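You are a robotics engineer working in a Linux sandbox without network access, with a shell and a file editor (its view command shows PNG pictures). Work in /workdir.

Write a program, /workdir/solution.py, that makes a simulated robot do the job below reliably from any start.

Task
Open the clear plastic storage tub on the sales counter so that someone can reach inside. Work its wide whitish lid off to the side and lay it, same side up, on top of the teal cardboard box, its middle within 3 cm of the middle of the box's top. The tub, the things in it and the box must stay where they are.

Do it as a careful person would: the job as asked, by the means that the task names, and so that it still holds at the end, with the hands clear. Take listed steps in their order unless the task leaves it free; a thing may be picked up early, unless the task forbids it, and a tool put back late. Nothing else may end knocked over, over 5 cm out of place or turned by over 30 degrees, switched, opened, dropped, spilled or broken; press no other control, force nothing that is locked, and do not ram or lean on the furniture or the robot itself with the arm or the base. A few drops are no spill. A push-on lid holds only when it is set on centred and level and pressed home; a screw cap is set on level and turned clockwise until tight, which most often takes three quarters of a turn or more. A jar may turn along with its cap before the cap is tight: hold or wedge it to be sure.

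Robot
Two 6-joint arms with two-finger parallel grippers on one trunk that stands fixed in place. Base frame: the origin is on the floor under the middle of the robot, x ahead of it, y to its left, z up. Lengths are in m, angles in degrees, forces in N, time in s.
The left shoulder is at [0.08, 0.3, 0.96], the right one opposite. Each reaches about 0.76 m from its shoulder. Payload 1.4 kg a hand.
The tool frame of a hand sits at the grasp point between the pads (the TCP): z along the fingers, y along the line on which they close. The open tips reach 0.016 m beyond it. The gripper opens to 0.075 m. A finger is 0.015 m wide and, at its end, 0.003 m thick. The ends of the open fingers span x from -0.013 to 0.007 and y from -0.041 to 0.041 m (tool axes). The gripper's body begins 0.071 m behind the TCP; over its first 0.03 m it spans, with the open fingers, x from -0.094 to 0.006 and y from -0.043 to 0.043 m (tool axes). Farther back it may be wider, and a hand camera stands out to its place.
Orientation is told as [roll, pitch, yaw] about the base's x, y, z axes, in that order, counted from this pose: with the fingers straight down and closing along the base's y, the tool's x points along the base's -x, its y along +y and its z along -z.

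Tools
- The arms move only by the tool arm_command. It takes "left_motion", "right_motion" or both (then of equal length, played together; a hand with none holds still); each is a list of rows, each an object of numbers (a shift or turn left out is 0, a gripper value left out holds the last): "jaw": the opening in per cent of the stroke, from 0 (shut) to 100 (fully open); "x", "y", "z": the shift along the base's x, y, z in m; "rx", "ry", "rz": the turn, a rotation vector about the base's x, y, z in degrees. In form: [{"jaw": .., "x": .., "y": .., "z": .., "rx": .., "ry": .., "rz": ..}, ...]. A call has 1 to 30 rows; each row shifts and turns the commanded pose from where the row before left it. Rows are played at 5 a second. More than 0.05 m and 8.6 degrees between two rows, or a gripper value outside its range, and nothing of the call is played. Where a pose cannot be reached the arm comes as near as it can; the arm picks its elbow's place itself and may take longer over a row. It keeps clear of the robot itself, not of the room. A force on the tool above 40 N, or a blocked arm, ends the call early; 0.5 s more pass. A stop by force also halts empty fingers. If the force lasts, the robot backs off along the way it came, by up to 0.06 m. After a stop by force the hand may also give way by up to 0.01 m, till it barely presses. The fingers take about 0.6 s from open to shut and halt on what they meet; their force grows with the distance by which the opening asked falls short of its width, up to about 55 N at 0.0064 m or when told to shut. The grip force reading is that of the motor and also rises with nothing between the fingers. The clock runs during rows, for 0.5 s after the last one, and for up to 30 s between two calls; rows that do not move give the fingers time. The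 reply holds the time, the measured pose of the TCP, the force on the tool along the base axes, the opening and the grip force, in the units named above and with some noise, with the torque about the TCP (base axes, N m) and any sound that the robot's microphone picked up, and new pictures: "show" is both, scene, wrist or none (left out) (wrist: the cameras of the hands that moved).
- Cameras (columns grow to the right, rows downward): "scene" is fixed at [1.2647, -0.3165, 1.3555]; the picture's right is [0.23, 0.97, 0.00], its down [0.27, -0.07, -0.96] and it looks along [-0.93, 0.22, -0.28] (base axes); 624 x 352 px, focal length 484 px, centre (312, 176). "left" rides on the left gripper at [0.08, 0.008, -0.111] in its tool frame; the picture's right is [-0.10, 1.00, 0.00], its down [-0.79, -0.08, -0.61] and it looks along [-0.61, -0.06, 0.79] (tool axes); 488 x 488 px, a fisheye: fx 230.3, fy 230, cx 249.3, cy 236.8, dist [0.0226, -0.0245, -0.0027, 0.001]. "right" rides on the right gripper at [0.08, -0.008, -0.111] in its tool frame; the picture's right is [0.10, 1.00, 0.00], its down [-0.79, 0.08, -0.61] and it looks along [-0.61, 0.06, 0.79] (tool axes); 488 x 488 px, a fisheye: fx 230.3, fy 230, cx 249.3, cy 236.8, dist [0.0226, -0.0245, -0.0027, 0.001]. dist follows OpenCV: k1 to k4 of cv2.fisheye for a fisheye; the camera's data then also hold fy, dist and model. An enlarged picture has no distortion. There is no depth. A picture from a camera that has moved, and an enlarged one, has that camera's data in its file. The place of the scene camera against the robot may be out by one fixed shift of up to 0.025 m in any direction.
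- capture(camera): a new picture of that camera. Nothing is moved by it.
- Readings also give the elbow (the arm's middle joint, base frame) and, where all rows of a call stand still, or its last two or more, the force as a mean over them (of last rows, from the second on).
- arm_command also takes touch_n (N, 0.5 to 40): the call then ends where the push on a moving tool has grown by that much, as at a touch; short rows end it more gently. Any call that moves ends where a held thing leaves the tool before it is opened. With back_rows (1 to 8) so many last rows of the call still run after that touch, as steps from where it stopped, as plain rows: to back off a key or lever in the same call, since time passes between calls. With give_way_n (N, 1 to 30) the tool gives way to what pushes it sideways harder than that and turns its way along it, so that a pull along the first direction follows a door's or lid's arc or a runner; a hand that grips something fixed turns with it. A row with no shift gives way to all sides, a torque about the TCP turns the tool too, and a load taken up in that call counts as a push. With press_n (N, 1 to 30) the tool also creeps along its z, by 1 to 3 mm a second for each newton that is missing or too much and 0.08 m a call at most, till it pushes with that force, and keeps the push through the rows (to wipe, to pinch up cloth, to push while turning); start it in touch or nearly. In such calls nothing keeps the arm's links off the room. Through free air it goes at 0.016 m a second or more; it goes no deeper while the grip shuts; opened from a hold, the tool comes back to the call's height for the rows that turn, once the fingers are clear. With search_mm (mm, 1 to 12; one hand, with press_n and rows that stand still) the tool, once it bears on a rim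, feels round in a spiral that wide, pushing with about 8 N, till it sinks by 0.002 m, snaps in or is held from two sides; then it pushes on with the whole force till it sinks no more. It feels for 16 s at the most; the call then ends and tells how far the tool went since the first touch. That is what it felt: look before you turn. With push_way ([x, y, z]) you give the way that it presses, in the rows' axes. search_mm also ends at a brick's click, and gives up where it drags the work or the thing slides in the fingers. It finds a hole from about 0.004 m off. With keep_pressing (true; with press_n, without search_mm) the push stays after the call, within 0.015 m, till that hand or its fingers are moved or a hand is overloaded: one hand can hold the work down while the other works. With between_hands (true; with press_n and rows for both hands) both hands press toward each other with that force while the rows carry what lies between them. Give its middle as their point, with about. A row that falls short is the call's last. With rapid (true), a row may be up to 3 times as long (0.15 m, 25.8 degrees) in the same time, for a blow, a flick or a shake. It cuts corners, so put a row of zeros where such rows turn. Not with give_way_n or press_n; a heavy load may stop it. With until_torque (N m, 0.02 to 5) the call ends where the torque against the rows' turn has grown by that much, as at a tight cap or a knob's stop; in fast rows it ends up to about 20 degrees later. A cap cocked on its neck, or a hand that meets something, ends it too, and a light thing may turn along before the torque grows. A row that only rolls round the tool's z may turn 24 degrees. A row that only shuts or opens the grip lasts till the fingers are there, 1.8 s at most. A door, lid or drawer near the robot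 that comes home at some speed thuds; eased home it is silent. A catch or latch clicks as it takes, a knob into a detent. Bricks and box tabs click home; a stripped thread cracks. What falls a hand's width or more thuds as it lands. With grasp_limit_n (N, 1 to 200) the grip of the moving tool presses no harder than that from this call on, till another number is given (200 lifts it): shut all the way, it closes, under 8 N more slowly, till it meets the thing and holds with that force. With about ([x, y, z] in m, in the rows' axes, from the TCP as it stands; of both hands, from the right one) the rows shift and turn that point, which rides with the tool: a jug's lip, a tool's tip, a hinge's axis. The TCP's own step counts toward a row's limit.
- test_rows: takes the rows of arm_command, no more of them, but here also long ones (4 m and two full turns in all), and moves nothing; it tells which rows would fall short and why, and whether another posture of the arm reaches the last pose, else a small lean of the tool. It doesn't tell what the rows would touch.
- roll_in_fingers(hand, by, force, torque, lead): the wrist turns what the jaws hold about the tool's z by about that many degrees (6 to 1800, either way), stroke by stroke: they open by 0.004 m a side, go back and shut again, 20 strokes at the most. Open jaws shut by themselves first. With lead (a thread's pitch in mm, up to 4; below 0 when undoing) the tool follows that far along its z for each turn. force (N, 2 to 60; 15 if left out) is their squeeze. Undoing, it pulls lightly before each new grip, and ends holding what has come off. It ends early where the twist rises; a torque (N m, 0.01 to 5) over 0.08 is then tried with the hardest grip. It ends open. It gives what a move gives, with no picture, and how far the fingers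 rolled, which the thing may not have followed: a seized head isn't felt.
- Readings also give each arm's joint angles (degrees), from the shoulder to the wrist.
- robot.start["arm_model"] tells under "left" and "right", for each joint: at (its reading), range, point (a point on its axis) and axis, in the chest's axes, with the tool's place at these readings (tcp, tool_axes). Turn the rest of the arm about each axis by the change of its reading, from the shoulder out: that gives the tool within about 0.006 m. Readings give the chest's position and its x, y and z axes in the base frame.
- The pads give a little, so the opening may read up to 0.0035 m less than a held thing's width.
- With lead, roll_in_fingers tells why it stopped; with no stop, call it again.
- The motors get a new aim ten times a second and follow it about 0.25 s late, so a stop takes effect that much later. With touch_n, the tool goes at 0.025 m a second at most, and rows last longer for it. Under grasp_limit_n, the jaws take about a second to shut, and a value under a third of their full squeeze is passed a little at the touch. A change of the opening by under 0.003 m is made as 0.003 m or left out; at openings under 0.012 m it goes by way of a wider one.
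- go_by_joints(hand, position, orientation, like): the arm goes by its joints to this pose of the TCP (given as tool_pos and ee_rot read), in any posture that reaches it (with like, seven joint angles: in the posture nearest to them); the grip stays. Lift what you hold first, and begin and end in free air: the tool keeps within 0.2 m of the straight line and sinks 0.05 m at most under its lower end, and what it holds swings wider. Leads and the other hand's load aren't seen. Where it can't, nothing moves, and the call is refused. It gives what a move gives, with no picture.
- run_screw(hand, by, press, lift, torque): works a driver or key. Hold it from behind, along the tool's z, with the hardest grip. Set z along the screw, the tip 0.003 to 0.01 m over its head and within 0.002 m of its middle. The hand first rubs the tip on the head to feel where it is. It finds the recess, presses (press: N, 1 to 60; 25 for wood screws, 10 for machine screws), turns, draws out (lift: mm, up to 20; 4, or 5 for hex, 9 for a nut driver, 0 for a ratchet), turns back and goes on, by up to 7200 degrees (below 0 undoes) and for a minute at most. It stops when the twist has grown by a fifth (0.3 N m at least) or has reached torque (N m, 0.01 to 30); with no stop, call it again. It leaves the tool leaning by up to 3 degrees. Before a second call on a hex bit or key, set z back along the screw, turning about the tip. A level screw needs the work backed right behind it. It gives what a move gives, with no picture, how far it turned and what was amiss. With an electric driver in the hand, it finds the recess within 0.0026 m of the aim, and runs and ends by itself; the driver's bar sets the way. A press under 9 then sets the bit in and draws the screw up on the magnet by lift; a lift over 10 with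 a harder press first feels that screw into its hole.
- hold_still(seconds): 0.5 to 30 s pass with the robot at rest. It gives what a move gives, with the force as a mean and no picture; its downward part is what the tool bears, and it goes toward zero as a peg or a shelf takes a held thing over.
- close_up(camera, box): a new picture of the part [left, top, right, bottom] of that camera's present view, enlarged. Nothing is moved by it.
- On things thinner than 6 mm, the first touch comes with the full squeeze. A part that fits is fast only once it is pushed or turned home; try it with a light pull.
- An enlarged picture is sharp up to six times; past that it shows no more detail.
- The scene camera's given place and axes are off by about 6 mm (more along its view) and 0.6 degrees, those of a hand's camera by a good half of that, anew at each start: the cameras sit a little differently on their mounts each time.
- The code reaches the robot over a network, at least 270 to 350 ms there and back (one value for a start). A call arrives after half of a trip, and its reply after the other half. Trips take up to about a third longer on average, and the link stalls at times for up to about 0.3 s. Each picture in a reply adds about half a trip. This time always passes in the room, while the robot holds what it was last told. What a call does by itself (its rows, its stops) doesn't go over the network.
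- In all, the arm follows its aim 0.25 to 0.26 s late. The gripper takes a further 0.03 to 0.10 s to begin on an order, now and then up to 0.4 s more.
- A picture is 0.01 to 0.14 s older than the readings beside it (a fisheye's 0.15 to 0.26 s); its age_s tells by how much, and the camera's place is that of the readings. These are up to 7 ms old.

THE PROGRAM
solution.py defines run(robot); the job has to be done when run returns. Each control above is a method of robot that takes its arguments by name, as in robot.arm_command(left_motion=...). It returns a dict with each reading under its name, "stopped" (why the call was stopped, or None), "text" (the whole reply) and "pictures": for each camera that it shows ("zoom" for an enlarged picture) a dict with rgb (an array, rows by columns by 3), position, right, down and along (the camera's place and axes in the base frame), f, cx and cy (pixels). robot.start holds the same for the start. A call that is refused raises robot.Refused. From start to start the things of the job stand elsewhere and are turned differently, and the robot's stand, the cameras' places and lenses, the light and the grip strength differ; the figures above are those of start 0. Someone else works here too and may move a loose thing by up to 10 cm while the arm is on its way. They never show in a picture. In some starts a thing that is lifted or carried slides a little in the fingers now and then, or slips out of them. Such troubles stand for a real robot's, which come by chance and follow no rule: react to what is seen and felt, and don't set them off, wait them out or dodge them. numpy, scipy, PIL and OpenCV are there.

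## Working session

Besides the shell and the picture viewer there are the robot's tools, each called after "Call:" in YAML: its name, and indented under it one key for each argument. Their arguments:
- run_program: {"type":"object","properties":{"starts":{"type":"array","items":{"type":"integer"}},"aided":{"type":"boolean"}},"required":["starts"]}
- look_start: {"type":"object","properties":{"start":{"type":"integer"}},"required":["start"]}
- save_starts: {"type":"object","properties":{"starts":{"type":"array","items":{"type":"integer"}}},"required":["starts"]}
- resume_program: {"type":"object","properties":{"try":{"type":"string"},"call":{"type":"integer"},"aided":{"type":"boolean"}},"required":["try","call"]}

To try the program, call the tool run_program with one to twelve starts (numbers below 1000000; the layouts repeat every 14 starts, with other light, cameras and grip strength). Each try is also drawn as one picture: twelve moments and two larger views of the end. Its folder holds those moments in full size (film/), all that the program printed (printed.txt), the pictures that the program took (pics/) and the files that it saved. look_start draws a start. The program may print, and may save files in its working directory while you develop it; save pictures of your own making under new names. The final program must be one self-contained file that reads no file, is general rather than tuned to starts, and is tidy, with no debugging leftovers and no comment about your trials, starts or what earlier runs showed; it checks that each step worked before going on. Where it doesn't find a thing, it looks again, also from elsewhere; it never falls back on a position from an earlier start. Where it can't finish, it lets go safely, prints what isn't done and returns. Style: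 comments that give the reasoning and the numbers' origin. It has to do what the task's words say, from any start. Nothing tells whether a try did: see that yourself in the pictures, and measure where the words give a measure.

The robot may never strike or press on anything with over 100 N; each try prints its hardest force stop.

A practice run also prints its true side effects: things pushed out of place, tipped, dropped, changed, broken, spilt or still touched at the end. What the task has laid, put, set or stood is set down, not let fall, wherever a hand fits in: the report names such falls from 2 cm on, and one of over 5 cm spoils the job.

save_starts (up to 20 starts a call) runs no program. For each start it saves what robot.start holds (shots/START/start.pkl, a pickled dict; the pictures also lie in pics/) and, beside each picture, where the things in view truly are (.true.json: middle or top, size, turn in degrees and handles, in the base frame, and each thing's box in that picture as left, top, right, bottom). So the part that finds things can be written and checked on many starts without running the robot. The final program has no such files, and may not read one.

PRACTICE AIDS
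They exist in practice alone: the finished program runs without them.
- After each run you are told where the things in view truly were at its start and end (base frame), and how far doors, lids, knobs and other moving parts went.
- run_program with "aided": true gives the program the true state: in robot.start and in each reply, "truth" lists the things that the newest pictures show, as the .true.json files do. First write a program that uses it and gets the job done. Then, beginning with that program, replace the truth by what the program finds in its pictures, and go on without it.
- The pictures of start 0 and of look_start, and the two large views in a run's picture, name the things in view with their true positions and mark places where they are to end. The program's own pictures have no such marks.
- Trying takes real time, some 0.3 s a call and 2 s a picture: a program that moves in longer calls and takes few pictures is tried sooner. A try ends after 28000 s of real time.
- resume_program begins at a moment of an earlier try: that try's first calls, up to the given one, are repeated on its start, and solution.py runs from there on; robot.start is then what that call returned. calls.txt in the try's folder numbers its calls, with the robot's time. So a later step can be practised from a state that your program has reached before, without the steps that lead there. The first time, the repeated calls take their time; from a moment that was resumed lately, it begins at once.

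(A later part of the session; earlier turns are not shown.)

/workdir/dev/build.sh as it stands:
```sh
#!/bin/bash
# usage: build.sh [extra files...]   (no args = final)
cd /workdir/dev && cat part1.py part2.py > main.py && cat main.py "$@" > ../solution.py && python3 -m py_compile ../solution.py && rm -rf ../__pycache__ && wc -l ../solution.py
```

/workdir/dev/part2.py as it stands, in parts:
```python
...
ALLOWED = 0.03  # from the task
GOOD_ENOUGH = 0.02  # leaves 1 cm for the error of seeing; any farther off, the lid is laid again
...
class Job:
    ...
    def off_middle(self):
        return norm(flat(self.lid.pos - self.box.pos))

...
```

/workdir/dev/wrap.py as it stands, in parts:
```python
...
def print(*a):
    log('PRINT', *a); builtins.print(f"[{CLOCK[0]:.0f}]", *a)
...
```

```bash
cd /workdir; sed -n 1,340p dev/part2.py
```

```text
# ---------------------------------------------------------------------- arms

def hand_rot(yaw, dip, roll):
    """Fingers towards yaw and dip below the level. At roll 0 the camera is on top;
    at roll 90 it is on the left and the fingers close up and down."""
    return about_up(yaw) @ turn([0, dip - 90, 0]) @ np.diag([-1.0, 1, -1]) @ about_up(roll)


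# Where the hands wait, well over everything on the counter and out of each other's way.
# From its place the left camera has tub and box in the half of its view that the hand leaves free.
WAITING = {"left": Pose((0.38, 0.37, 1.28), hand_rot(-20, 25, 0)),
           "right": Pose((0.30, -0.40, 1.16), hand_rot(-10, 50, 20))}


class Chain:
    """An arm's kinematics, in the frame of its readings."""

    def __init__(self, start, hand):
        model = start["arm_model"][hand]
        chest = Pose(start["chest position"], np.transpose(start["chest axes"]))
        self.real = norm(np.array(model["axis"])) > 0.5  # one of the seven readings is no joint
        self.at = np.array(model["at"])[self.real]
        self.limits = np.array(model["range"])[self.real] + (3, -3)  # the soft joints overshoot
        self.points = chest.carry(np.array(model["point"])[self.real])
        self.axes = unit(np.array(model["axis"])[self.real] @ chest.rot.T)
        tool_rot = Rotation.from_matrix(np.transpose(model["tool_axes"])).as_matrix()
        self.tool = chest @ Pose(model["tcp"], tool_rot)

    def forward(self, joints):
        """The tool's pose, and a point on each joint's axis and its direction."""
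        link, points, axes = Pose((0, 0, 0)), [], []
        turns = turn(self.axes * (joints - self.at)[:, None])
        for point, axis, rot in zip(self.points, self.axes, turns):
            points.append(link.carry(point))
            axes.append(link.rot @ axis)
            link = link @ Pose(point - rot @ point, rot)
        return link @ self.tool, np.array(points), np.array(axes)

    def solve(self, goal):
        """The joint angles for a pose, elbow up and not near stretched; None if there are none.
        Damped least squares, in which a turn counts as its arc at a hand's length of 0.2 m."""
        joints = np.array([heading(goal.pos - self.points[0]), 25, 100, 0, 90, 0])
        for _ in range(50):
            tool, points, axes = self.forward(joints)
            error = np.r_[goal.pos - tool.pos, 0.2 * np.radians(turn_of(goal.rot @ tool.rot.T))]
            if norm(error) < 0.0005:
                return joints if joints[2] > 30 else None
            slopes = np.vstack([np.cross(axes, tool.pos - points).T, 0.2 * axes.T])
            change = np.linalg.solve(slopes.T @ slopes + 1e-4 * np.eye(6), slopes.T @ error)
            change = np.degrees(change)
            change *= min(1, 25 / np.abs(change).max())
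            change = np.clip(joints + change, *self.limits.T) - joints
            if norm(change) < 0.02:  # stuck at a joint's end
                break
            joints = joints + change
        return None


class Arm:
    """An arm, moved in the scene camera's frame."""

    def __init__(self, robot, hand):
        self.robot, self.hand = robot, hand
        self.chain = Chain(robot.start, hand)
        # From readings to the scene camera's frame. Over the counter these change by
        # only some 4 mm and 1.5 degrees, so one look near the lid will do.
        self.offset, self.twist = np.zeros(3), AXES
        # How far the hand has stayed behind its orders. The joints give about 0.17 N/mm,
        # so this tells a touch far better than the force, which friction swamps.
        self.lag = np.zeros(3)
        self.take_in(robot.start)

    def take_in(self, reply):
        rot = Rotation.from_euler("xyz", reply[self.hand + "_ee_rot"], degrees=True).as_matrix()
        self.read = Pose(reply[self.hand + "_tool_pos"], rot @ np.diag([-1.0, 1, -1]))
        self.joints = np.array(reply[self.hand + "_joint angles"])[self.chain.real]
        self.opening = reply[self.hand + "_finger_gap"]

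    @property
    def pose(self):
        return Pose(self.read.pos + self.offset, self.twist @ self.read.rot)

    def as_read(self, pose):
        return Pose(pose.pos - self.offset, self.twist.T @ pose.rot)

    def correct(self, error):
        """Learn that the hand is truly at error @ pose."""
        true = error @ self.pose
        self.offset, self.twist = true.pos - self.read.pos, true.rot @ self.read.rot.T

    def reaches(self, *poses):
        return all(self.chain.solve(self.as_read(pose)) is not None for pose in poses)

    def view(self):
        picture = ask(self.robot, "capture", camera=self.hand)["pictures"][self.hand]
        return View(picture, self.pose @ self.read.inverse())

    def play(self, steps, **jaw):
        """Play rows of shift and turn, of which a call takes 30."""
        for first in range(0, len(steps), 30):
            part, before = np.array(steps[first:first + 30]), self.read.pos
            rows = [dict(zip(("x", "y", "z", "rx", "ry", "rz"), step), **jaw)
                    for step in part.tolist()]
            reply = ask(self.robot, "arm_command", **{self.hand + "_motion": rows})
            self.take_in(reply)
            self.lag += part[:, :3].sum(0) - (self.read.pos - before)
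            if reply["stopped"]:
                raise Trouble(f"the {self.hand} arm was stopped ({reply['stopped']})")

    def set_jaw(self, per_cent):
        self.play(np.zeros((1, 6)), jaw=per_cent)

    def shift(self, shift, spin=(0, 0, 0), pace=0.02):
        """Move straight, by pace and 4 degrees a row at the most."""
        rows = int(np.ceil(max(1, norm(shift) / pace, norm(np.array(spin)) / 4)))
        self.play([np.r_[shift, spin] / rows] * rows)

    def line(self, goal, pace=0.02):
        self.shift(goal.pos - self.pose.pos, turn_of(goal.rot @ self.pose.rot.T), pace)

    def settle(self, goal, within=0.004, pace=0.02):
        """Go straight to a pose, then make up for what sag and friction have left."""
        for _ in range(4):
            self.line(goal, pace)
            miss = norm(goal.pos - self.pose.pos)
            if miss < within and norm(turn_of(goal.rot @ self.pose.rot.T)) < 1.5:
                return
        if miss > within + 0.012:  # more than the joints' own slack: something is in the way
            raise Trouble(f"the {self.hand} hand does not get to its place")

    def swing(self, read_goal, **jaw):
        """A long move, straight in the joints' angles, so that no row is out of reach."""
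        goal = self.chain.solve(read_goal)
        if goal is None:
            raise Trouble(f"a place is out of the {self.hand} arm's reach")
        for count in range(2, 90):
            way = [self.chain.forward(q)[0] for q in np.linspace(self.joints, goal, count)]
            steps = np.array([np.r_[b.pos - a.pos, turn_of(b.rot @ a.rot.T)]
                              for a, b in zip(way, way[1:])])
            # A row may shift by 0.05 m and turn by 8.6 degrees.
            if norm(steps[:, :3]).max() < 0.04 and norm(steps[:, 3:]).max() < 8:
                break
        self.play(steps, **jaw)

    def stand_by(self):
        if norm(WAITING[self.hand].pos - self.read.pos) > 0.04:
            self.swing(WAITING[self.hand])

    def hover(self, goal, jaw):
        """Go to a pose high over the counter; from low down, by way of the waiting place."""
        if self.read.pos[2] < WAITING["right"].pos[2] - 0.07:
            self.stand_by()
        self.swing(self.as_read(goal), jaw=jaw)


# ------------------------------------------------------------------ planning

def border(corners):
    """Points 12 mm apart round a polygon."""
    corners = np.array(corners, float)
    return np.vstack([np.linspace(a, b, int(norm(b - a) / 0.012) + 1, endpoint=False)
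                      for a, b in zip(corners, np.roll(corners, -1, 0))])


# The level hand seen from above, in tool axes: a finger, which widens to one side,
# and the body with camera and wrist. Both reach below the tops of tub and box.
TIP = 0.016  # the fingertips lie this far beyond the tool's point
FINGER = border([(-0.013, 0, TIP), (0.007, 0, TIP), (0, 0, -0.071), (-0.075, 0, -0.071)])
BODY = border([(-0.094, 0, -0.071), (0.006, 0, -0.071), (0.105, 0, -0.085),
               (0.105, 0, -0.21), (0, 0, -0.28), (-0.094, 0, -0.28)])
HAND = np.vstack([FINGER, BODY])
FINGERS = Kind("fingers", np.array([0.06, 0.05, 0.12]))  # a block round them, as they hide the lid
FINGERS_ON_TOOL = Pose((-0.015, 0, -0.04))
LID_RIM = border(np.array([(1, 1, 0), (1, -1, 0), (-1, -1, 0), (-1, 1, 0)]) * LID.size / 2)

GRIP_DEPTH = 0.036  # this much of the pads bears the lid's weight with only a slight droop
OVERHANG = 0.058  # leaves the lower tip 2 cm off the tub, and the lid's middle 4 cm inside the rim
CARRY_HEIGHT = 0.065  # the hand's body, 43 mm deep, then passes 2 cm over tub and box
LEAST_GAP = 0.008  # how well the place of an aligned hand is known
EASY_YAW = 25  # the right wrist has most room when the fingers point about this way


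def tightness(gap, wanted):
    """The cost of a gap that is less than wanted: 1 for 1 cm."""
    return (max(0, wanted - gap) / 0.01) ** 2


def backed_off(hand, lid):
    """The hand drawn straight back until it is 3 cm clear of the lid."""
    for way in np.arange(0.05, 0.15, 0.005):
        back = hand.moved(-way * unit(flat(hand.rot[:, 2])))
        if lid.gap(back.carry(HAND)) > 0.03:
            break
    return back


def workable(arm, hand, lid):
    return arm.reaches(hand, hand.moved(CARRY_HEIGHT * UP), backed_off(hand, lid))


def choose_set_down(arm, grip, box, tub, yaw_now):
    """Cost and pose of the lid on the box, for a hand at grip in the lid's frame.
    The lid may be turned at will, and shifted by 8 mm of the 30 allowed, to gain room."""
    options = []
    for yaw in range(-45, 96, 5):
        rot = about_up(yaw - heading(grip.rot[:, 2]))
        for way in (np.zeros(3), box.pos - tub.pos, rot @ grip.pos):
            lid = Thing(LID, Pose(box.pos + LID_LIFT * UP + 0.008 * unit(flat(way)), rot))
            hand = (lid @ grip).carry(HAND)
            cost = (2 * tightness(box.gap(hand), 0.025) + tightness(tub.gap(hand), 0.03)
                    + tightness(tub.gap(lid.carry(LID_RIM)), 0.02) + 0.3 * way.any()
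                    + ((yaw - yaw_now) / 60) ** 2 + ((yaw - EASY_YAW) / 60) ** 2)
            if min(box.gap(hand), tub.gap(hand)) > LEAST_GAP:
                options.append((cost, lid))
    options.sort(key=lambda option: option[0])
    return next((option for option in options if workable(arm, option[1] @ grip, option[1])), None)


def choose_grasp(arm, lid, box, tub):
    """The hand's pose on the lid that leaves most room, here and at the box; None if none fits.
    It may take any side, anywhere along it, at a slant, within the right wrist's range."""
    level = Pose(lid.pos, about_up(lid.yaw))
    options = []
    for side, share, slant in product(range(4), np.linspace(-1, 1, 9), range(-30, 41, 10)):
        deep, wide = np.roll(LID.size[:2], side) / 2 - GRIP_DEPTH
        tip = about_up(lid.yaw + 90 * side) @ (-deep, share * wide, 0)
        yaw = wrap(lid.yaw + 90 * side + slant)
        if not -35 < yaw < 90:
            continue
        rot = hand_rot(yaw, 0, 90)
        hand = Pose(lid.pos + tip - TIP * rot[:, 2], rot)
        lever = abs(tip @ rot[:, 0])  # weight to one side of the narrow fingers twists them
        gaps = tub.gap(hand.carry(HAND)), box.gap(hand.carry(HAND)), lid.gap(hand.carry(BODY))
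        if lever < 0.075 and min(gaps) > LEAST_GAP:
            cost = sum(map(tightness, gaps, (0.018, 0.035, 0.02)))
            options.append((cost + (lever / 0.06) ** 2 + ((yaw - EASY_YAW) / 40) ** 2, hand, yaw))
    best, least = None, np.inf
    for cost, hand, yaw in sorted(options, key=lambda option: option[0])[:30]:
        if cost < least and workable(arm, hand, lid):
            set_down = choose_set_down(arm, level.inverse() @ hand, box, tub, yaw)
            if set_down and cost + set_down[0] < least:
                best, least = hand, cost + set_down[0]
    return best


# At dips of 38 to 44 degrees the fingertips have little hold on a flat top, however hard they
# press. The press flattens the hand by 4 degrees, so these dips keep well to either side.
STEEP_DIPS = [58, 56, 54, 52]
SHALLOW_DIPS = [35]


def tips_at(arm, spot, yaw, dips):
    """The hand with its fingertips at a spot, at the first of the dips that the arm can take."""
    for dip in dips:
        rot = hand_rot(yaw, dip, 90)
        if arm.reaches(hand := Pose(spot - TIP * rot[:, 2], rot)):
            return hand
    raise Trouble(f"the lid is out of the {arm.hand} arm's reach")


def choose_slide(arm, lid, box, tub):
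    """Where the lid is to be slid: square to the tub, so that two rims bear it all the way,
    and if that will do towards the robot, where the right hand comes from."""
    towards_robot = unit(flat(arm.chain.points[0] - tub.pos)) - AXES[0]
    for way in sorted((about_up(tub.yaw + 90 * side)[:, 0] for side in range(4)),
                      key=lambda way: -way @ towards_robot):
        slid = Thing(LID, Pose(flat(tub.pos) + OVERHANG * way + lid.pos[2] * UP, about_up(lid.yaw)))
        if box.gap(slid.carry(LID_RIM)) > 0.005 and choose_grasp(arm, slid, box, tub):
            return slid.pos
    raise Trouble("there is no side from which the right hand could take the lid")


# ------------------------------------------------------------------- the job

# At the first look: anywhere in the arms' reach, standing on the counter, any way round.
# The scene camera's place may be 3 cm out, and its axes 0.6 degrees.
FIRST_GUESS = Pose((0.55, 0, COUNTER + BOX.size[2] / 2))
ANYWHERE = Spread(0.085, 0.19, 0.015, 0.6, 60)
RESTING = Spread(0.012, 0.012, 0.0025, 0.6, 4)  # seen before, so its height is known
MOVED = Spread(0.045, 0.045, 0.0025, 0.6, 15)  # someone may shift it by 10 cm
HELD = Spread(0.008, 0.008, 0.008, 3, 3)  # known from the arm's readings
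SLID = Spread(0.02, 0.02, 0.012, 5, 10)  # it has slid in the fingers
BY_HAND = Spread(0.02, 0.02, 0.02, 4, 4)  # seen by a hand whose readings are out
FROM_AFAR = Spread(0.02, 0.02, 0.012, 1.2, 4)  # seen across the counter by an aligned hand
SHIFTED = 0.015  # two looks at a thing that stands still differ by less

# Whence the hands look at the lid: this far back and up from it, with this dip.
LEFT_VIEWS = [(0.06, 0.12, 50), (0.10, 0.14, 50), (0.16, 0.16, 50), (0.12, 0.13, 32)]
RIGHT_VIEWS = [(0.04, 0.16, 10), (0, 0.17, 20), (0.05, 0.14, 0), (0.10, 0.12, 0)]

PRESS = 0.022  # lag for about 4 N, twice the lid's weight: the pads then take it along
ALLOWED = 0.03  # from the task
GOOD_ENOUGH = 0.02  # leaves 1 cm for the error of seeing; any farther off, the lid is laid again
ROUNDS = 10  # three are needed when nothing goes wrong


def surest(things):
    return things[0] if things[0].score > things[0].kind.sure else None


class Job:
    def __init__(self, robot):
        self.robot = robot
        self.left, self.right = Arm(robot, "left"), Arm(robot, "right")
        self.lid = self.box = self.tub = None
        self.box_height = None  # known exactly once the lid has lain on the box
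        self.grip = None  # while the lid is held: the right hand in the lid's frame
        self.skids = 0  # how often the fingertips have skidded over the lid
        self.scene = View(robot.start["pictures"]["scene"])

    # -- looking

    def new_scene(self):
        self.scene = View(ask(self.robot, "capture", camera="scene")["pictures"]["scene"])
        return self.scene

    def others(self, kind, view):
        """What may hide a thing of this kind."""
        things = [thing for thing in (self.lid, self.box) if thing and thing.kind is not kind]
        if self.tub and kind is BOX:
            things.append(self.tub)
        if view.fisheye is None:
            for arm in (self.left, self.right):
                things.append(Thing(FINGERS, arm.pose @ FINGERS_ON_TOOL))
        return things

    def candidates(self, view, expected, spread):
        others = self.others(expected.kind, view)
        things = locate(view, expected, spread, others)
        if spread.y >= ANYWHERE.y and expected.kind is LID:
            # A white cloth on the counter can look just like it, but has no tub under it.
            things.sort(key=lambda lid: -lid.score - 0.5 * standing_out(
                view, TUB, tub_under(lid).pos[None], lid.rot, [lid, *others])[0])
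        if expected.kind is BOX and self.box_height:
            things = [box.at_height(self.box_height) for box in things]
        return things

    def look_closely(self, expected, spread):
```

```bash
cd /workdir; sed -n 340,680p dev/part2.py
```

```text
    def look_closely(self, expected, spread):
        """The thing in an enlarged picture of where it is expected, or None."""
        pixels = self.scene.project(expected.corners())
        low = np.maximum(pixels.min(0) - 30, 0)  # 30 pixels are about 5 cm
        high = np.minimum(pixels.max(0) + 30, self.scene.size)
        if (high - low).min() < 40:  # it is out of the picture
            return None
        reply = ask(self.robot, "close_up", camera="scene", box=[int(v) for v in (*low, *high)])
        view = View(reply["pictures"]["zoom"], whole=self.scene)
        return surest(self.candidates(view, expected, spread))

    def still_there(self, thing):
        """The thing seen anew if it is where it was, else None."""
        seen = self.look_closely(thing, RESTING)
        return seen if seen and norm(seen.pos - thing.pos) < SHIFTED else None

    def look_widely(self, expected, spread):
        """The thing from the whole scene picture, then enlarged, or None."""
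        rough = self.candidates(self.new_scene(), expected, spread)[0]
        if rough.score < rough.kind.sure - 0.15:  # the coarse picture earns a lower score
            return None
        # The yaw stays free: only the enlarged picture tells the lid's length from its width.
        return self.look_closely(rough, spread._replace(x=0.014, y=0.014, z=min(spread.z, 0.014)))

    def look_from_above(self, expected, spread):
        """The thing as the left camera sees it from its waiting place, or None."""
        self.left.stand_by()
        view, doubt = self.left.view(), BY_HAND
        known = self.box if expected.kind is LID else self.lid
        if known and self.align(self.left, known, view, known.kind.sure) > known.kind.sure:
            view, doubt = self.left.view(), FROM_AFAR
        return surest(self.candidates(view, expected, Spread(*np.maximum(spread, doubt))))

    def search(self, expected, spread):
        for look in (self.look_widely, self.look_from_above):
            thing = look(expected, spread)
            if thing and not self.is_look_alike(thing):
                return thing
        raise Trouble(f"the {expected.kind.name} is not to be seen")

    def is_look_alike(self, thing):
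        """Whether a seeming lid is the open tub, or has neither tub nor box under it. The margin
        is for a lid that was slid by 6 cm on a tub that has since been moved by 10."""
        if thing.kind is not LID or self.box is None:
            return False
        if self.tub.gap(thing.pos) < 0:
            return hollow(self.new_scene(), thing)
        return min(self.tub.gap(thing.pos), self.box.gap(thing.pos)) > 0.07

    def look_at_lid(self):
        was, seen = self.lid, self.still_there(self.lid)
        self.lid = seen if seen and not self.is_look_alike(seen) else self.search(was, MOVED)
        # A lid that has moved on the tub since it was seen, with no hand of ours at it,
        # has been moved with the tub, unless the tub's rim still shows in its old place.
        if was.score and self.tub.gap(was.pos) < 0 and norm(self.lid.pos - was.pos) > SHIFTED:
            if not self.still_there(rim_of(self.tub)):
                self.tub = Thing(TUB, self.lid @ was.inverse() @ self.tub)

    def look_at_box(self):
        seen = self.still_there(self.box)
        if self.off_middle() > 0.06:  # the lid then leaves a side of it in plain view
            self.box = seen or self.search(self.box, MOVED)
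        elif not seen:
            # The lid may hide most of it. Then only a plain sight elsewhere shows a move.
            elsewhere = self.look_widely(self.box, MOVED)
            if elsewhere and elsewhere.score > BOX.sure + 0.15:
                self.box = elsewhere

    def look_at_open_tub(self):
        """It is taken to be where it was, unless its rim shows elsewhere and not there."""
        rim = rim_of(self.tub)
        if not self.still_there(rim) and (elsewhere := self.look_widely(rim, MOVED)):
            self.tub = tub_under(elsewhere)

    def look_around(self):
        if self.box is None:  # the lid first: it is uppermost, and it may hide much of the box
            self.lid = self.search(Thing(LID, FIRST_GUESS.moved(LID_LIFT * UP)), ANYWHERE)
            self.tub = tub_under(self.lid)
            self.box = self.search(Thing(BOX, FIRST_GUESS), ANYWHERE)
            return
        self.look_at_lid()
        self.look_at_box()
        if not self.lid_on_tub():
            self.look_at_open_tub()
        if self.box.gap(self.lid.pos) < 0:
            # One lies on the other, which takes the errors of both distances out of their offset.
            self.box_height = self.lid.pos[2] - LID_LIFT
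            self.box = self.box.at_height(self.box_height)

    def confirm_lid(self):
        if not self.still_there(self.lid):
            raise Trouble("the lid is no longer where it was")

    def confirm_box(self):
        was = self.box
        self.look_at_box()
        if norm(self.box.pos - was.pos) > SHIFTED:
            raise Trouble("the box is no longer where it was")

    def align(self, arm, thing, view, to_beat):
        """Correct an arm by where its camera sees a known thing, if the fit beats a score."""
        seen = locate(view, thing, BY_HAND, self.others(thing.kind, view))[0]
        if seen.score > to_beat:
            arm.correct(thing @ seen.inverse())
        return max(seen.score, to_beat)

    def align_near(self, arm, spot, yaw, views, jaw):
        """Look at the lid from one place after the other until the fit leaves no doubt:
        glare on the tub's wall can pass for more lid, but not from everywhere."""
        places = [Pose(spot + about_up(yaw) @ (-back, 0, height), hand_rot(yaw, dip, 90))
                  for back, height, dip in views]
        best = LID.sure
        for place in filter(arm.reaches, places):
            arm.hover(place, jaw)
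            view = arm.view()
            self.confirm_lid()
            best = self.align(arm, self.lid, view, best)
            if best > 0.83:  # more than three sides of the four
                break
        if best == LID.sure:
            raise Trouble(f"the {arm.hand} camera does not see the lid")

    def off_middle(self):
        return norm(flat(self.lid.pos - self.box.pos))

    def lid_on_tub(self):
        return self.tub.gap(self.lid.pos) < 0

    # -- sliding the lid

    def slide_lid(self):
        arm, goal = self.left, choose_slide(self.right, self.lid, self.box, self.tub)
        if norm(goal - self.lid.pos) < 0.005:
            raise Trouble("sliding the lid brings nothing")
        way = unit(goal - self.lid.pos)
        yaw = heading(self.lid.pos - arm.chain.points[0])
        self.align_near(arm, self.lid.pos, yaw, LEFT_VIEWS, jaw=0)

        # A little off the middle on the leading side: there the rims always bear the push.
        spot = self.lid.pos + 0.008 * way + LID.size[2] / 2 * UP
        change_dip = self.skids % 2  # after a skid, the other part of the fingertips is tried
        touch = tips_at(arm, spot, yaw, SHALLOW_DIPS if change_dip else STEEP_DIPS + SHALLOW_DIPS)
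        dips = range(round(touch.tilt) - 90, 25, -2)  # higher up, the wrist cannot bend down as far
        arm.settle(tips_at(arm, spot + 0.045 * UP, yaw, dips), within=0.006)
        self.confirm_lid()
        arm.line(tips_at(arm, spot + 0.015 * UP, yaw, dips), pace=0.01)
        arm.line(touch.moved(0.008 * UP), pace=0.01)
        arm.lag[:] = 0
        try:
            self.press_down(touch, ahead=about_up(yaw)[:, 0])
            self.draw_lid(goal, way)
        finally:
            # Taking back just the lag lets the fingers come off without pushing the lid on.
            arm.shift(0.01 * UP - arm.lag, pace=0.01)
            arm.shift(0.05 * UP)

    def press_down(self, touch, ahead):
        """Order the hand down until it lags by as much as makes the wanted push."""
        arm = self.left
        press = PRESS + 0.004 * min(self.skids, 4)  # 0.7 N more after each skid
        while -arm.lag[2] < press - 0.003:
            if arm.pose.pos[2] < touch.pos[2] - 0.025:
                raise Trouble("the left fingers find no lid")
            # Under load the arm straightens and its tip would creep ahead; the slant undoes that.
            depth = min(0.012, press + arm.lag[2])
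            arm.shift(-depth * (UP + 0.375 * ahead), pace=0.005)

    def draw_lid(self, goal, way):
        """The soft arm falls short of each pull, so look and pull again."""
        arm = self.left
        for _ in range(4):
            rest = flat(goal - self.lid.pos)
            if rest @ way < 0.005:
                return
            tip = arm.pose.carry(TIP * AXES[2])
            if self.tub.gap(tip + rest) > -0.018:  # pressing beyond the rim would tip the lid
                return
            was, self.lid = self.lid, Thing(LID, self.lid.moved(rest / 2))  # until it is seen
            arm.shift(rest, pace=0.006)
            drawn = flat(arm.pose.carry(TIP * AXES[2]) - tip)
            seen = self.look_closely(self.lid, RESTING)
            if seen is None:
                raise Trouble("the lid is not to be seen under the hand")
            self.lid = seen
            if (drawn - (seen.pos - was.pos)) @ way > SHIFTED:
                self.skids += 1
                raise Trouble("the lid does not follow the fingertips")

    # -- moving the lid

    def take_lid(self, hand):
        arm = self.right
        # 70 % are 52 mm, which leaves 2 cm of play over and under the lid.
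        self.align_near(arm, hand.pos, heading(hand.rot[:, 2]), RIGHT_VIEWS, jaw=70)
        self.look_at_box()
        hand = choose_grasp(arm, self.lid, self.box, self.tub)
        if hand is None:
            raise Trouble("the right hand has no room to take the lid")

        before = backed_off(hand, self.lid)
        arm.line(before.moved(CARRY_HEIGHT * UP))
        self.confirm_box()
        arm.settle(before)
        self.confirm_lid()
        arm.settle(hand, pace=0.012)
        self.grip = self.lid.inverse() @ arm.pose
        arm.set_jaw(30)  # in two steps, so that the first finger to arrive does not flick the lid
        arm.set_jaw(0)
        self.check_hold()

    def check_hold(self):
        """The opening reads up to 3.5 mm under the lid's thickness, and near 0 without it."""
        if not 0.005 < self.right.opening < LID.size[2] + 0.006:
            raise Trouble("the lid is not between the fingers")

    def held_lid(self):
        return Thing(LID, self.right.pose @ self.grip.inverse())

    def look_at_held_lid(self):
        """The lid droops in the fingers and may slide in them: see anew how it is held."""
        self.check_hold()
        expected = self.held_lid()
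        seen = self.look_closely(expected, HELD) or self.look_closely(expected, SLID)
        self.lid = seen or expected
        self.grip = self.lid.inverse() @ self.right.pose

    def lift_lid(self, rest_height):
        arm = self.right
        rise = rest_height + CARRY_HEIGHT - self.held_lid().pos[2]
        arm.settle(arm.pose.moved(rise * UP), within=0.01, pace=0.01)
        self.look_at_held_lid()

    def lower_lid(self, place, depth):
        """Bring the lid down on a place, or up to depth lower, until something takes its weight."""
        arm = self.right
        arm.line((place @ self.grip).moved(0.012 * UP), pace=0.01)
        held_up = 0
        for _ in np.arange(0.012, -depth, -0.006):
            arm.lag[:] = 0
            arm.shift(-0.006 * UP, pace=0.003)
            held_up = max(0, held_up - arm.lag[2] - 0.001)  # 1 mm a step is only friction
            if held_up > 0.005:  # about 1 N, half of the lid's weight
                return
        raise Trouble("nothing takes the lid's weight")

    def set_lid_on_box(self):
        """Come down in stages, each aimed anew from a look at lid and box."""
        arm = self.right
        for height in (CARRY_HEIGHT, 0.035):
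            yaw = heading(arm.pose.rot[:, 2])
            choice = choose_set_down(arm, self.grip, self.box, self.tub, yaw)
            if choice is None:
                raise Trouble("the box is out of the right arm's reach")
            place = choice[1]
            arm.settle((place @ self.grip).moved(height * UP), within=0.005)
            self.look_at_held_lid()
            self.confirm_box()
        self.lower_lid(place, depth=0.04)
        self.look_at_held_lid()
        self.confirm_box()
        # Seen 18 mm too high, it rests on something else; errors of seeing are smaller than that.
        if self.off_middle() > GOOD_ENOUGH or self.lid.pos[2] > place.pos[2] + 0.018:
            raise Trouble("the lid has not come down on the box's middle")

    def put_lid_back(self, place):
        """If what it lay on has gone meanwhile, it is taken on down to the counter."""
        self.lift_lid(place.pos[2])
        self.right.settle((place @ self.grip).moved(CARRY_HEIGHT * UP), within=0.006)
        self.look_at_held_lid()
        self.lower_lid(place, depth=TUB.size[2])

    def let_go(self):
        """Open the right hand, and take it back and up without touching the lid."""
        arm = self.right
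        hand = arm.pose
        if self.grip:
            # Set down or lost, the lid is next looked for level, at the height of the tops.
            lid, self.grip = self.held_lid(), None
            resting = flat(lid.pos) + (self.box.pos[2] + LID_LIFT) * UP
            self.lid = Thing(LID, Pose(resting, about_up(lid.yaw)))
            arm.set_jaw(22)  # only 5 mm over the lid's thickness at first, so it settles softly
            hand = hand.moved(0.006 * UP)  # takes back the push with which it was set down
        if hand.pos[2] < self.lid.pos[2] + 0.05:  # any higher, the hand is clear already
            arm.set_jaw(95)
            arm.line(hand)
            if self.lid.gap(hand.carry(HAND)) < 0.02:
                arm.line(backed_off(hand, self.lid), pace=0.012)
            arm.shift((self.lid.pos[2] + 0.11 - arm.pose.pos[2]) * UP)

    def move_lid(self, hand):
        """Take the lid to the box; if it cannot be set down there, put it back."""
        origin = self.lid
        try:
            self.take_lid(hand)
            for _ in range(4):
                try:
                    self.lift_lid(origin.pos[2])
                    self.look_at_box()
                    self.look_at_open_tub()
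                    self.set_lid_on_box()
                    return
                except Trouble as trouble:
                    self.check_hold()
                    print(f"Trying again, as {trouble}.")
            self.put_lid_back(origin)
        finally:
            self.let_go()

    def advance(self):
        """Take the step that is due, and clear the scene for the next look."""
        slid_by = norm(flat(self.lid.pos - self.tub.pos))
        far_enough = not self.lid_on_tub() or slid_by > OVERHANG - 0.01
        hand = far_enough and choose_grasp(self.right, self.lid, self.box, self.tub)
        if not hand and not self.lid_on_tub():
            raise Trouble("the right hand cannot take the lid where it lies")
        try:
            if hand:
                self.move_lid(hand)
            else:
                self.slide_lid()
        finally:
            (self.right if hand else self.left).stand_by()


def run(robot):
    job = Job(robot)
    for rounds_left in reversed(range(ROUNDS)):
        try:
            job.look_around()
            off_middle = job.off_middle()
            if off_middle < (GOOD_ENOUGH if rounds_left else ALLOWED):
                print(f"Done: the lid lies on the box, {off_middle * 1000:.0f} mm from its middle.")
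                return
            if rounds_left:
                job.advance()
        except Trouble as trouble:
            print(f"Looking again, as {trouble}.")
    print("Not done: the lid does not lie on the middle of the box. The hands hold nothing.")
```

```bash
cd /workdir; ls runs/036_start6123 runs/036_start6123/pics | head -90; cat runs/036_start6123/printed.txt | tail -20
```

```text
runs/036_start6123:
calls.txt
data.pkl
film
film.png
log.txt
pics
printed.txt
solution.py

runs/036_start6123/pics:
000_left.json
000_left.png
000_right.json
000_right.png
000_scene.json
000_scene.png
001_scene.json
001_scene.png
002_zoom.json
002_zoom.png
003_scene.json
003_scene.png
004_zoom.json
004_zoom.png
008_left.json
008_left.png
009_zoom.json
009_zoom.png
012_zoom.json
012_zoom.png
018_zoom.json
018_zoom.png
021_zoom.json
021_zoom.png
026_zoom.json
026_zoom.png
027_scene.json
027_scene.png
028_zoom.json
028_zoom.png
032_right.json
032_right.png
033_zoom.json
033_zoom.png
036_right.json
036_right.png
037_zoom.json
037_zoom.png
040_right.json
040_right.png
041_zoom.json
041_zoom.png
042_zoom.json
042_zoom.png
045_zoom.json
045_zoom.png
048_zoom.json
048_zoom.png
057_zoom.json
057_zoom.png
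058_zoom.json
058_zoom.png
059_zoom.json
059_zoom.png
065_zoom.json
065_zoom.png
066_zoom.json
066_zoom.png
069_zoom.json
069_zoom.png
070_zoom.json
070_zoom.png
077_zoom.json
077_zoom.png
078_zoom.json
078_zoom.png
080_scene.json
080_scene.png
081_zoom.json
081_zoom.png
085_zoom.json
085_zoom.png
086_zoom.json
086_zoom.png
087_zoom.json
087_zoom.png
089_zoom.json
089_zoom.png
090_zoom.json
[115] Trying again, as the lid has not come down on the box's middle.
[167] Done: the lid lies on the box, 3 mm from its middle.
```

```bash
cd /workdir; python3 -c "
from PIL import Image
ims=[Image.open('runs/036_start6123/pics/%s.png'%n).convert('RGB') for n in ('069_zoom','077_zoom','080_scene')]
print([i.size for i in ims])
W=max(i.size[0] for i in ims);H=sum(i.size[1] for i in ims)
m=Image.new('RGB',(W,H));y=0
for i in ims: m.paste(i,(0,y));y+=i.size[1]
m.save('/tmp/m6123.png')
"; cat runs/036_start6123/pics/000_scene.json
```

```text
[(624, 352), (624, 352), (624, 352)]
{"position": [0.9695, 0.6371, 1.2594], "right": [-0.7439, 0.6683, 0.0], "down": [0.1057, 0.1177, -0.9874], "along": [-0.6599, -0.7345, -0.1582], "f": 483.6, "cx": 312.0, "cy": 176.0, "age_s": 0.07}
```

View /tmp/m6123.png

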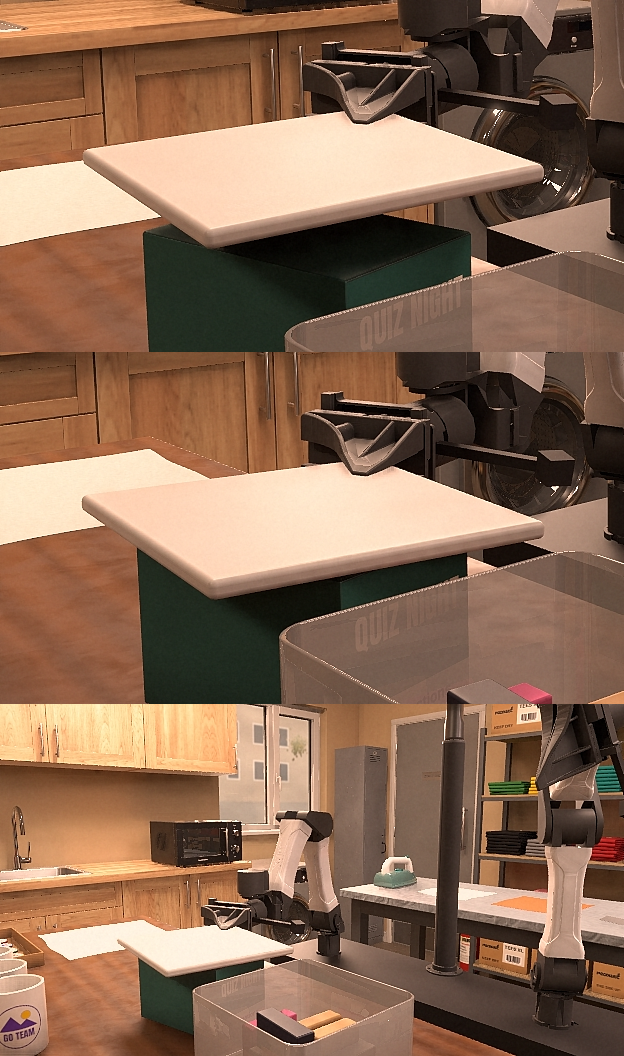

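```bash
cd /workdir/dev && python3 - <<'E'
p='part2.py'
s=open(p).read()
old='''        # Seen 18 mm too high, it rests on something else; errors of seeing are smaller than that.
        if self.off_middle() > GOOD_ENOUGH or self.lid.pos[2] > place.pos[2] + 0.018:
'''
new='''        # A rough check, as the fine one follows with the hand away. Seen 18 mm too high,
        # the lid rests on something else; errors of seeing are smaller than that.
        if self.off_middle() > ALLOWED or self.lid.pos[2] > place.pos[2] + 0.018:
'''
assert old in s
open(p,'w').write(s.replace(old,new))
E
cp part1.py part1_v6.py; cp part2.py part2_v6.py; ./build.sh; cd ..; awk 'length>100' solution.py | wc -l; python3 -m pyflakes solution.py 2>&1 | head; grep -n -i -E "start[s ]|trial|earlier|debug|open\(|pickle|truth" solution.py
python3 - <<'E'
import ast,re
src=open('/workdir/solution.py').read()
t=ast.parse(src)
names=set()
for n in ast.walk(t):
    if isinstance(n,(ast.FunctionDef,ast.ClassDef)): names.add(n.name)
for n in t.body:
    if isinstance(n,ast.Assign):
        for x in n.targets:
            if isinstance(x,ast.Name): names.add(x.id)
for k in sorted(names):
    if len(re.findall(r'\b'+k+r'\b',src))<2: print('unused',k)
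E
```

```text
1114 ../solution.py
0
python3.13: No module named pyflakes
unused __matmul__
```

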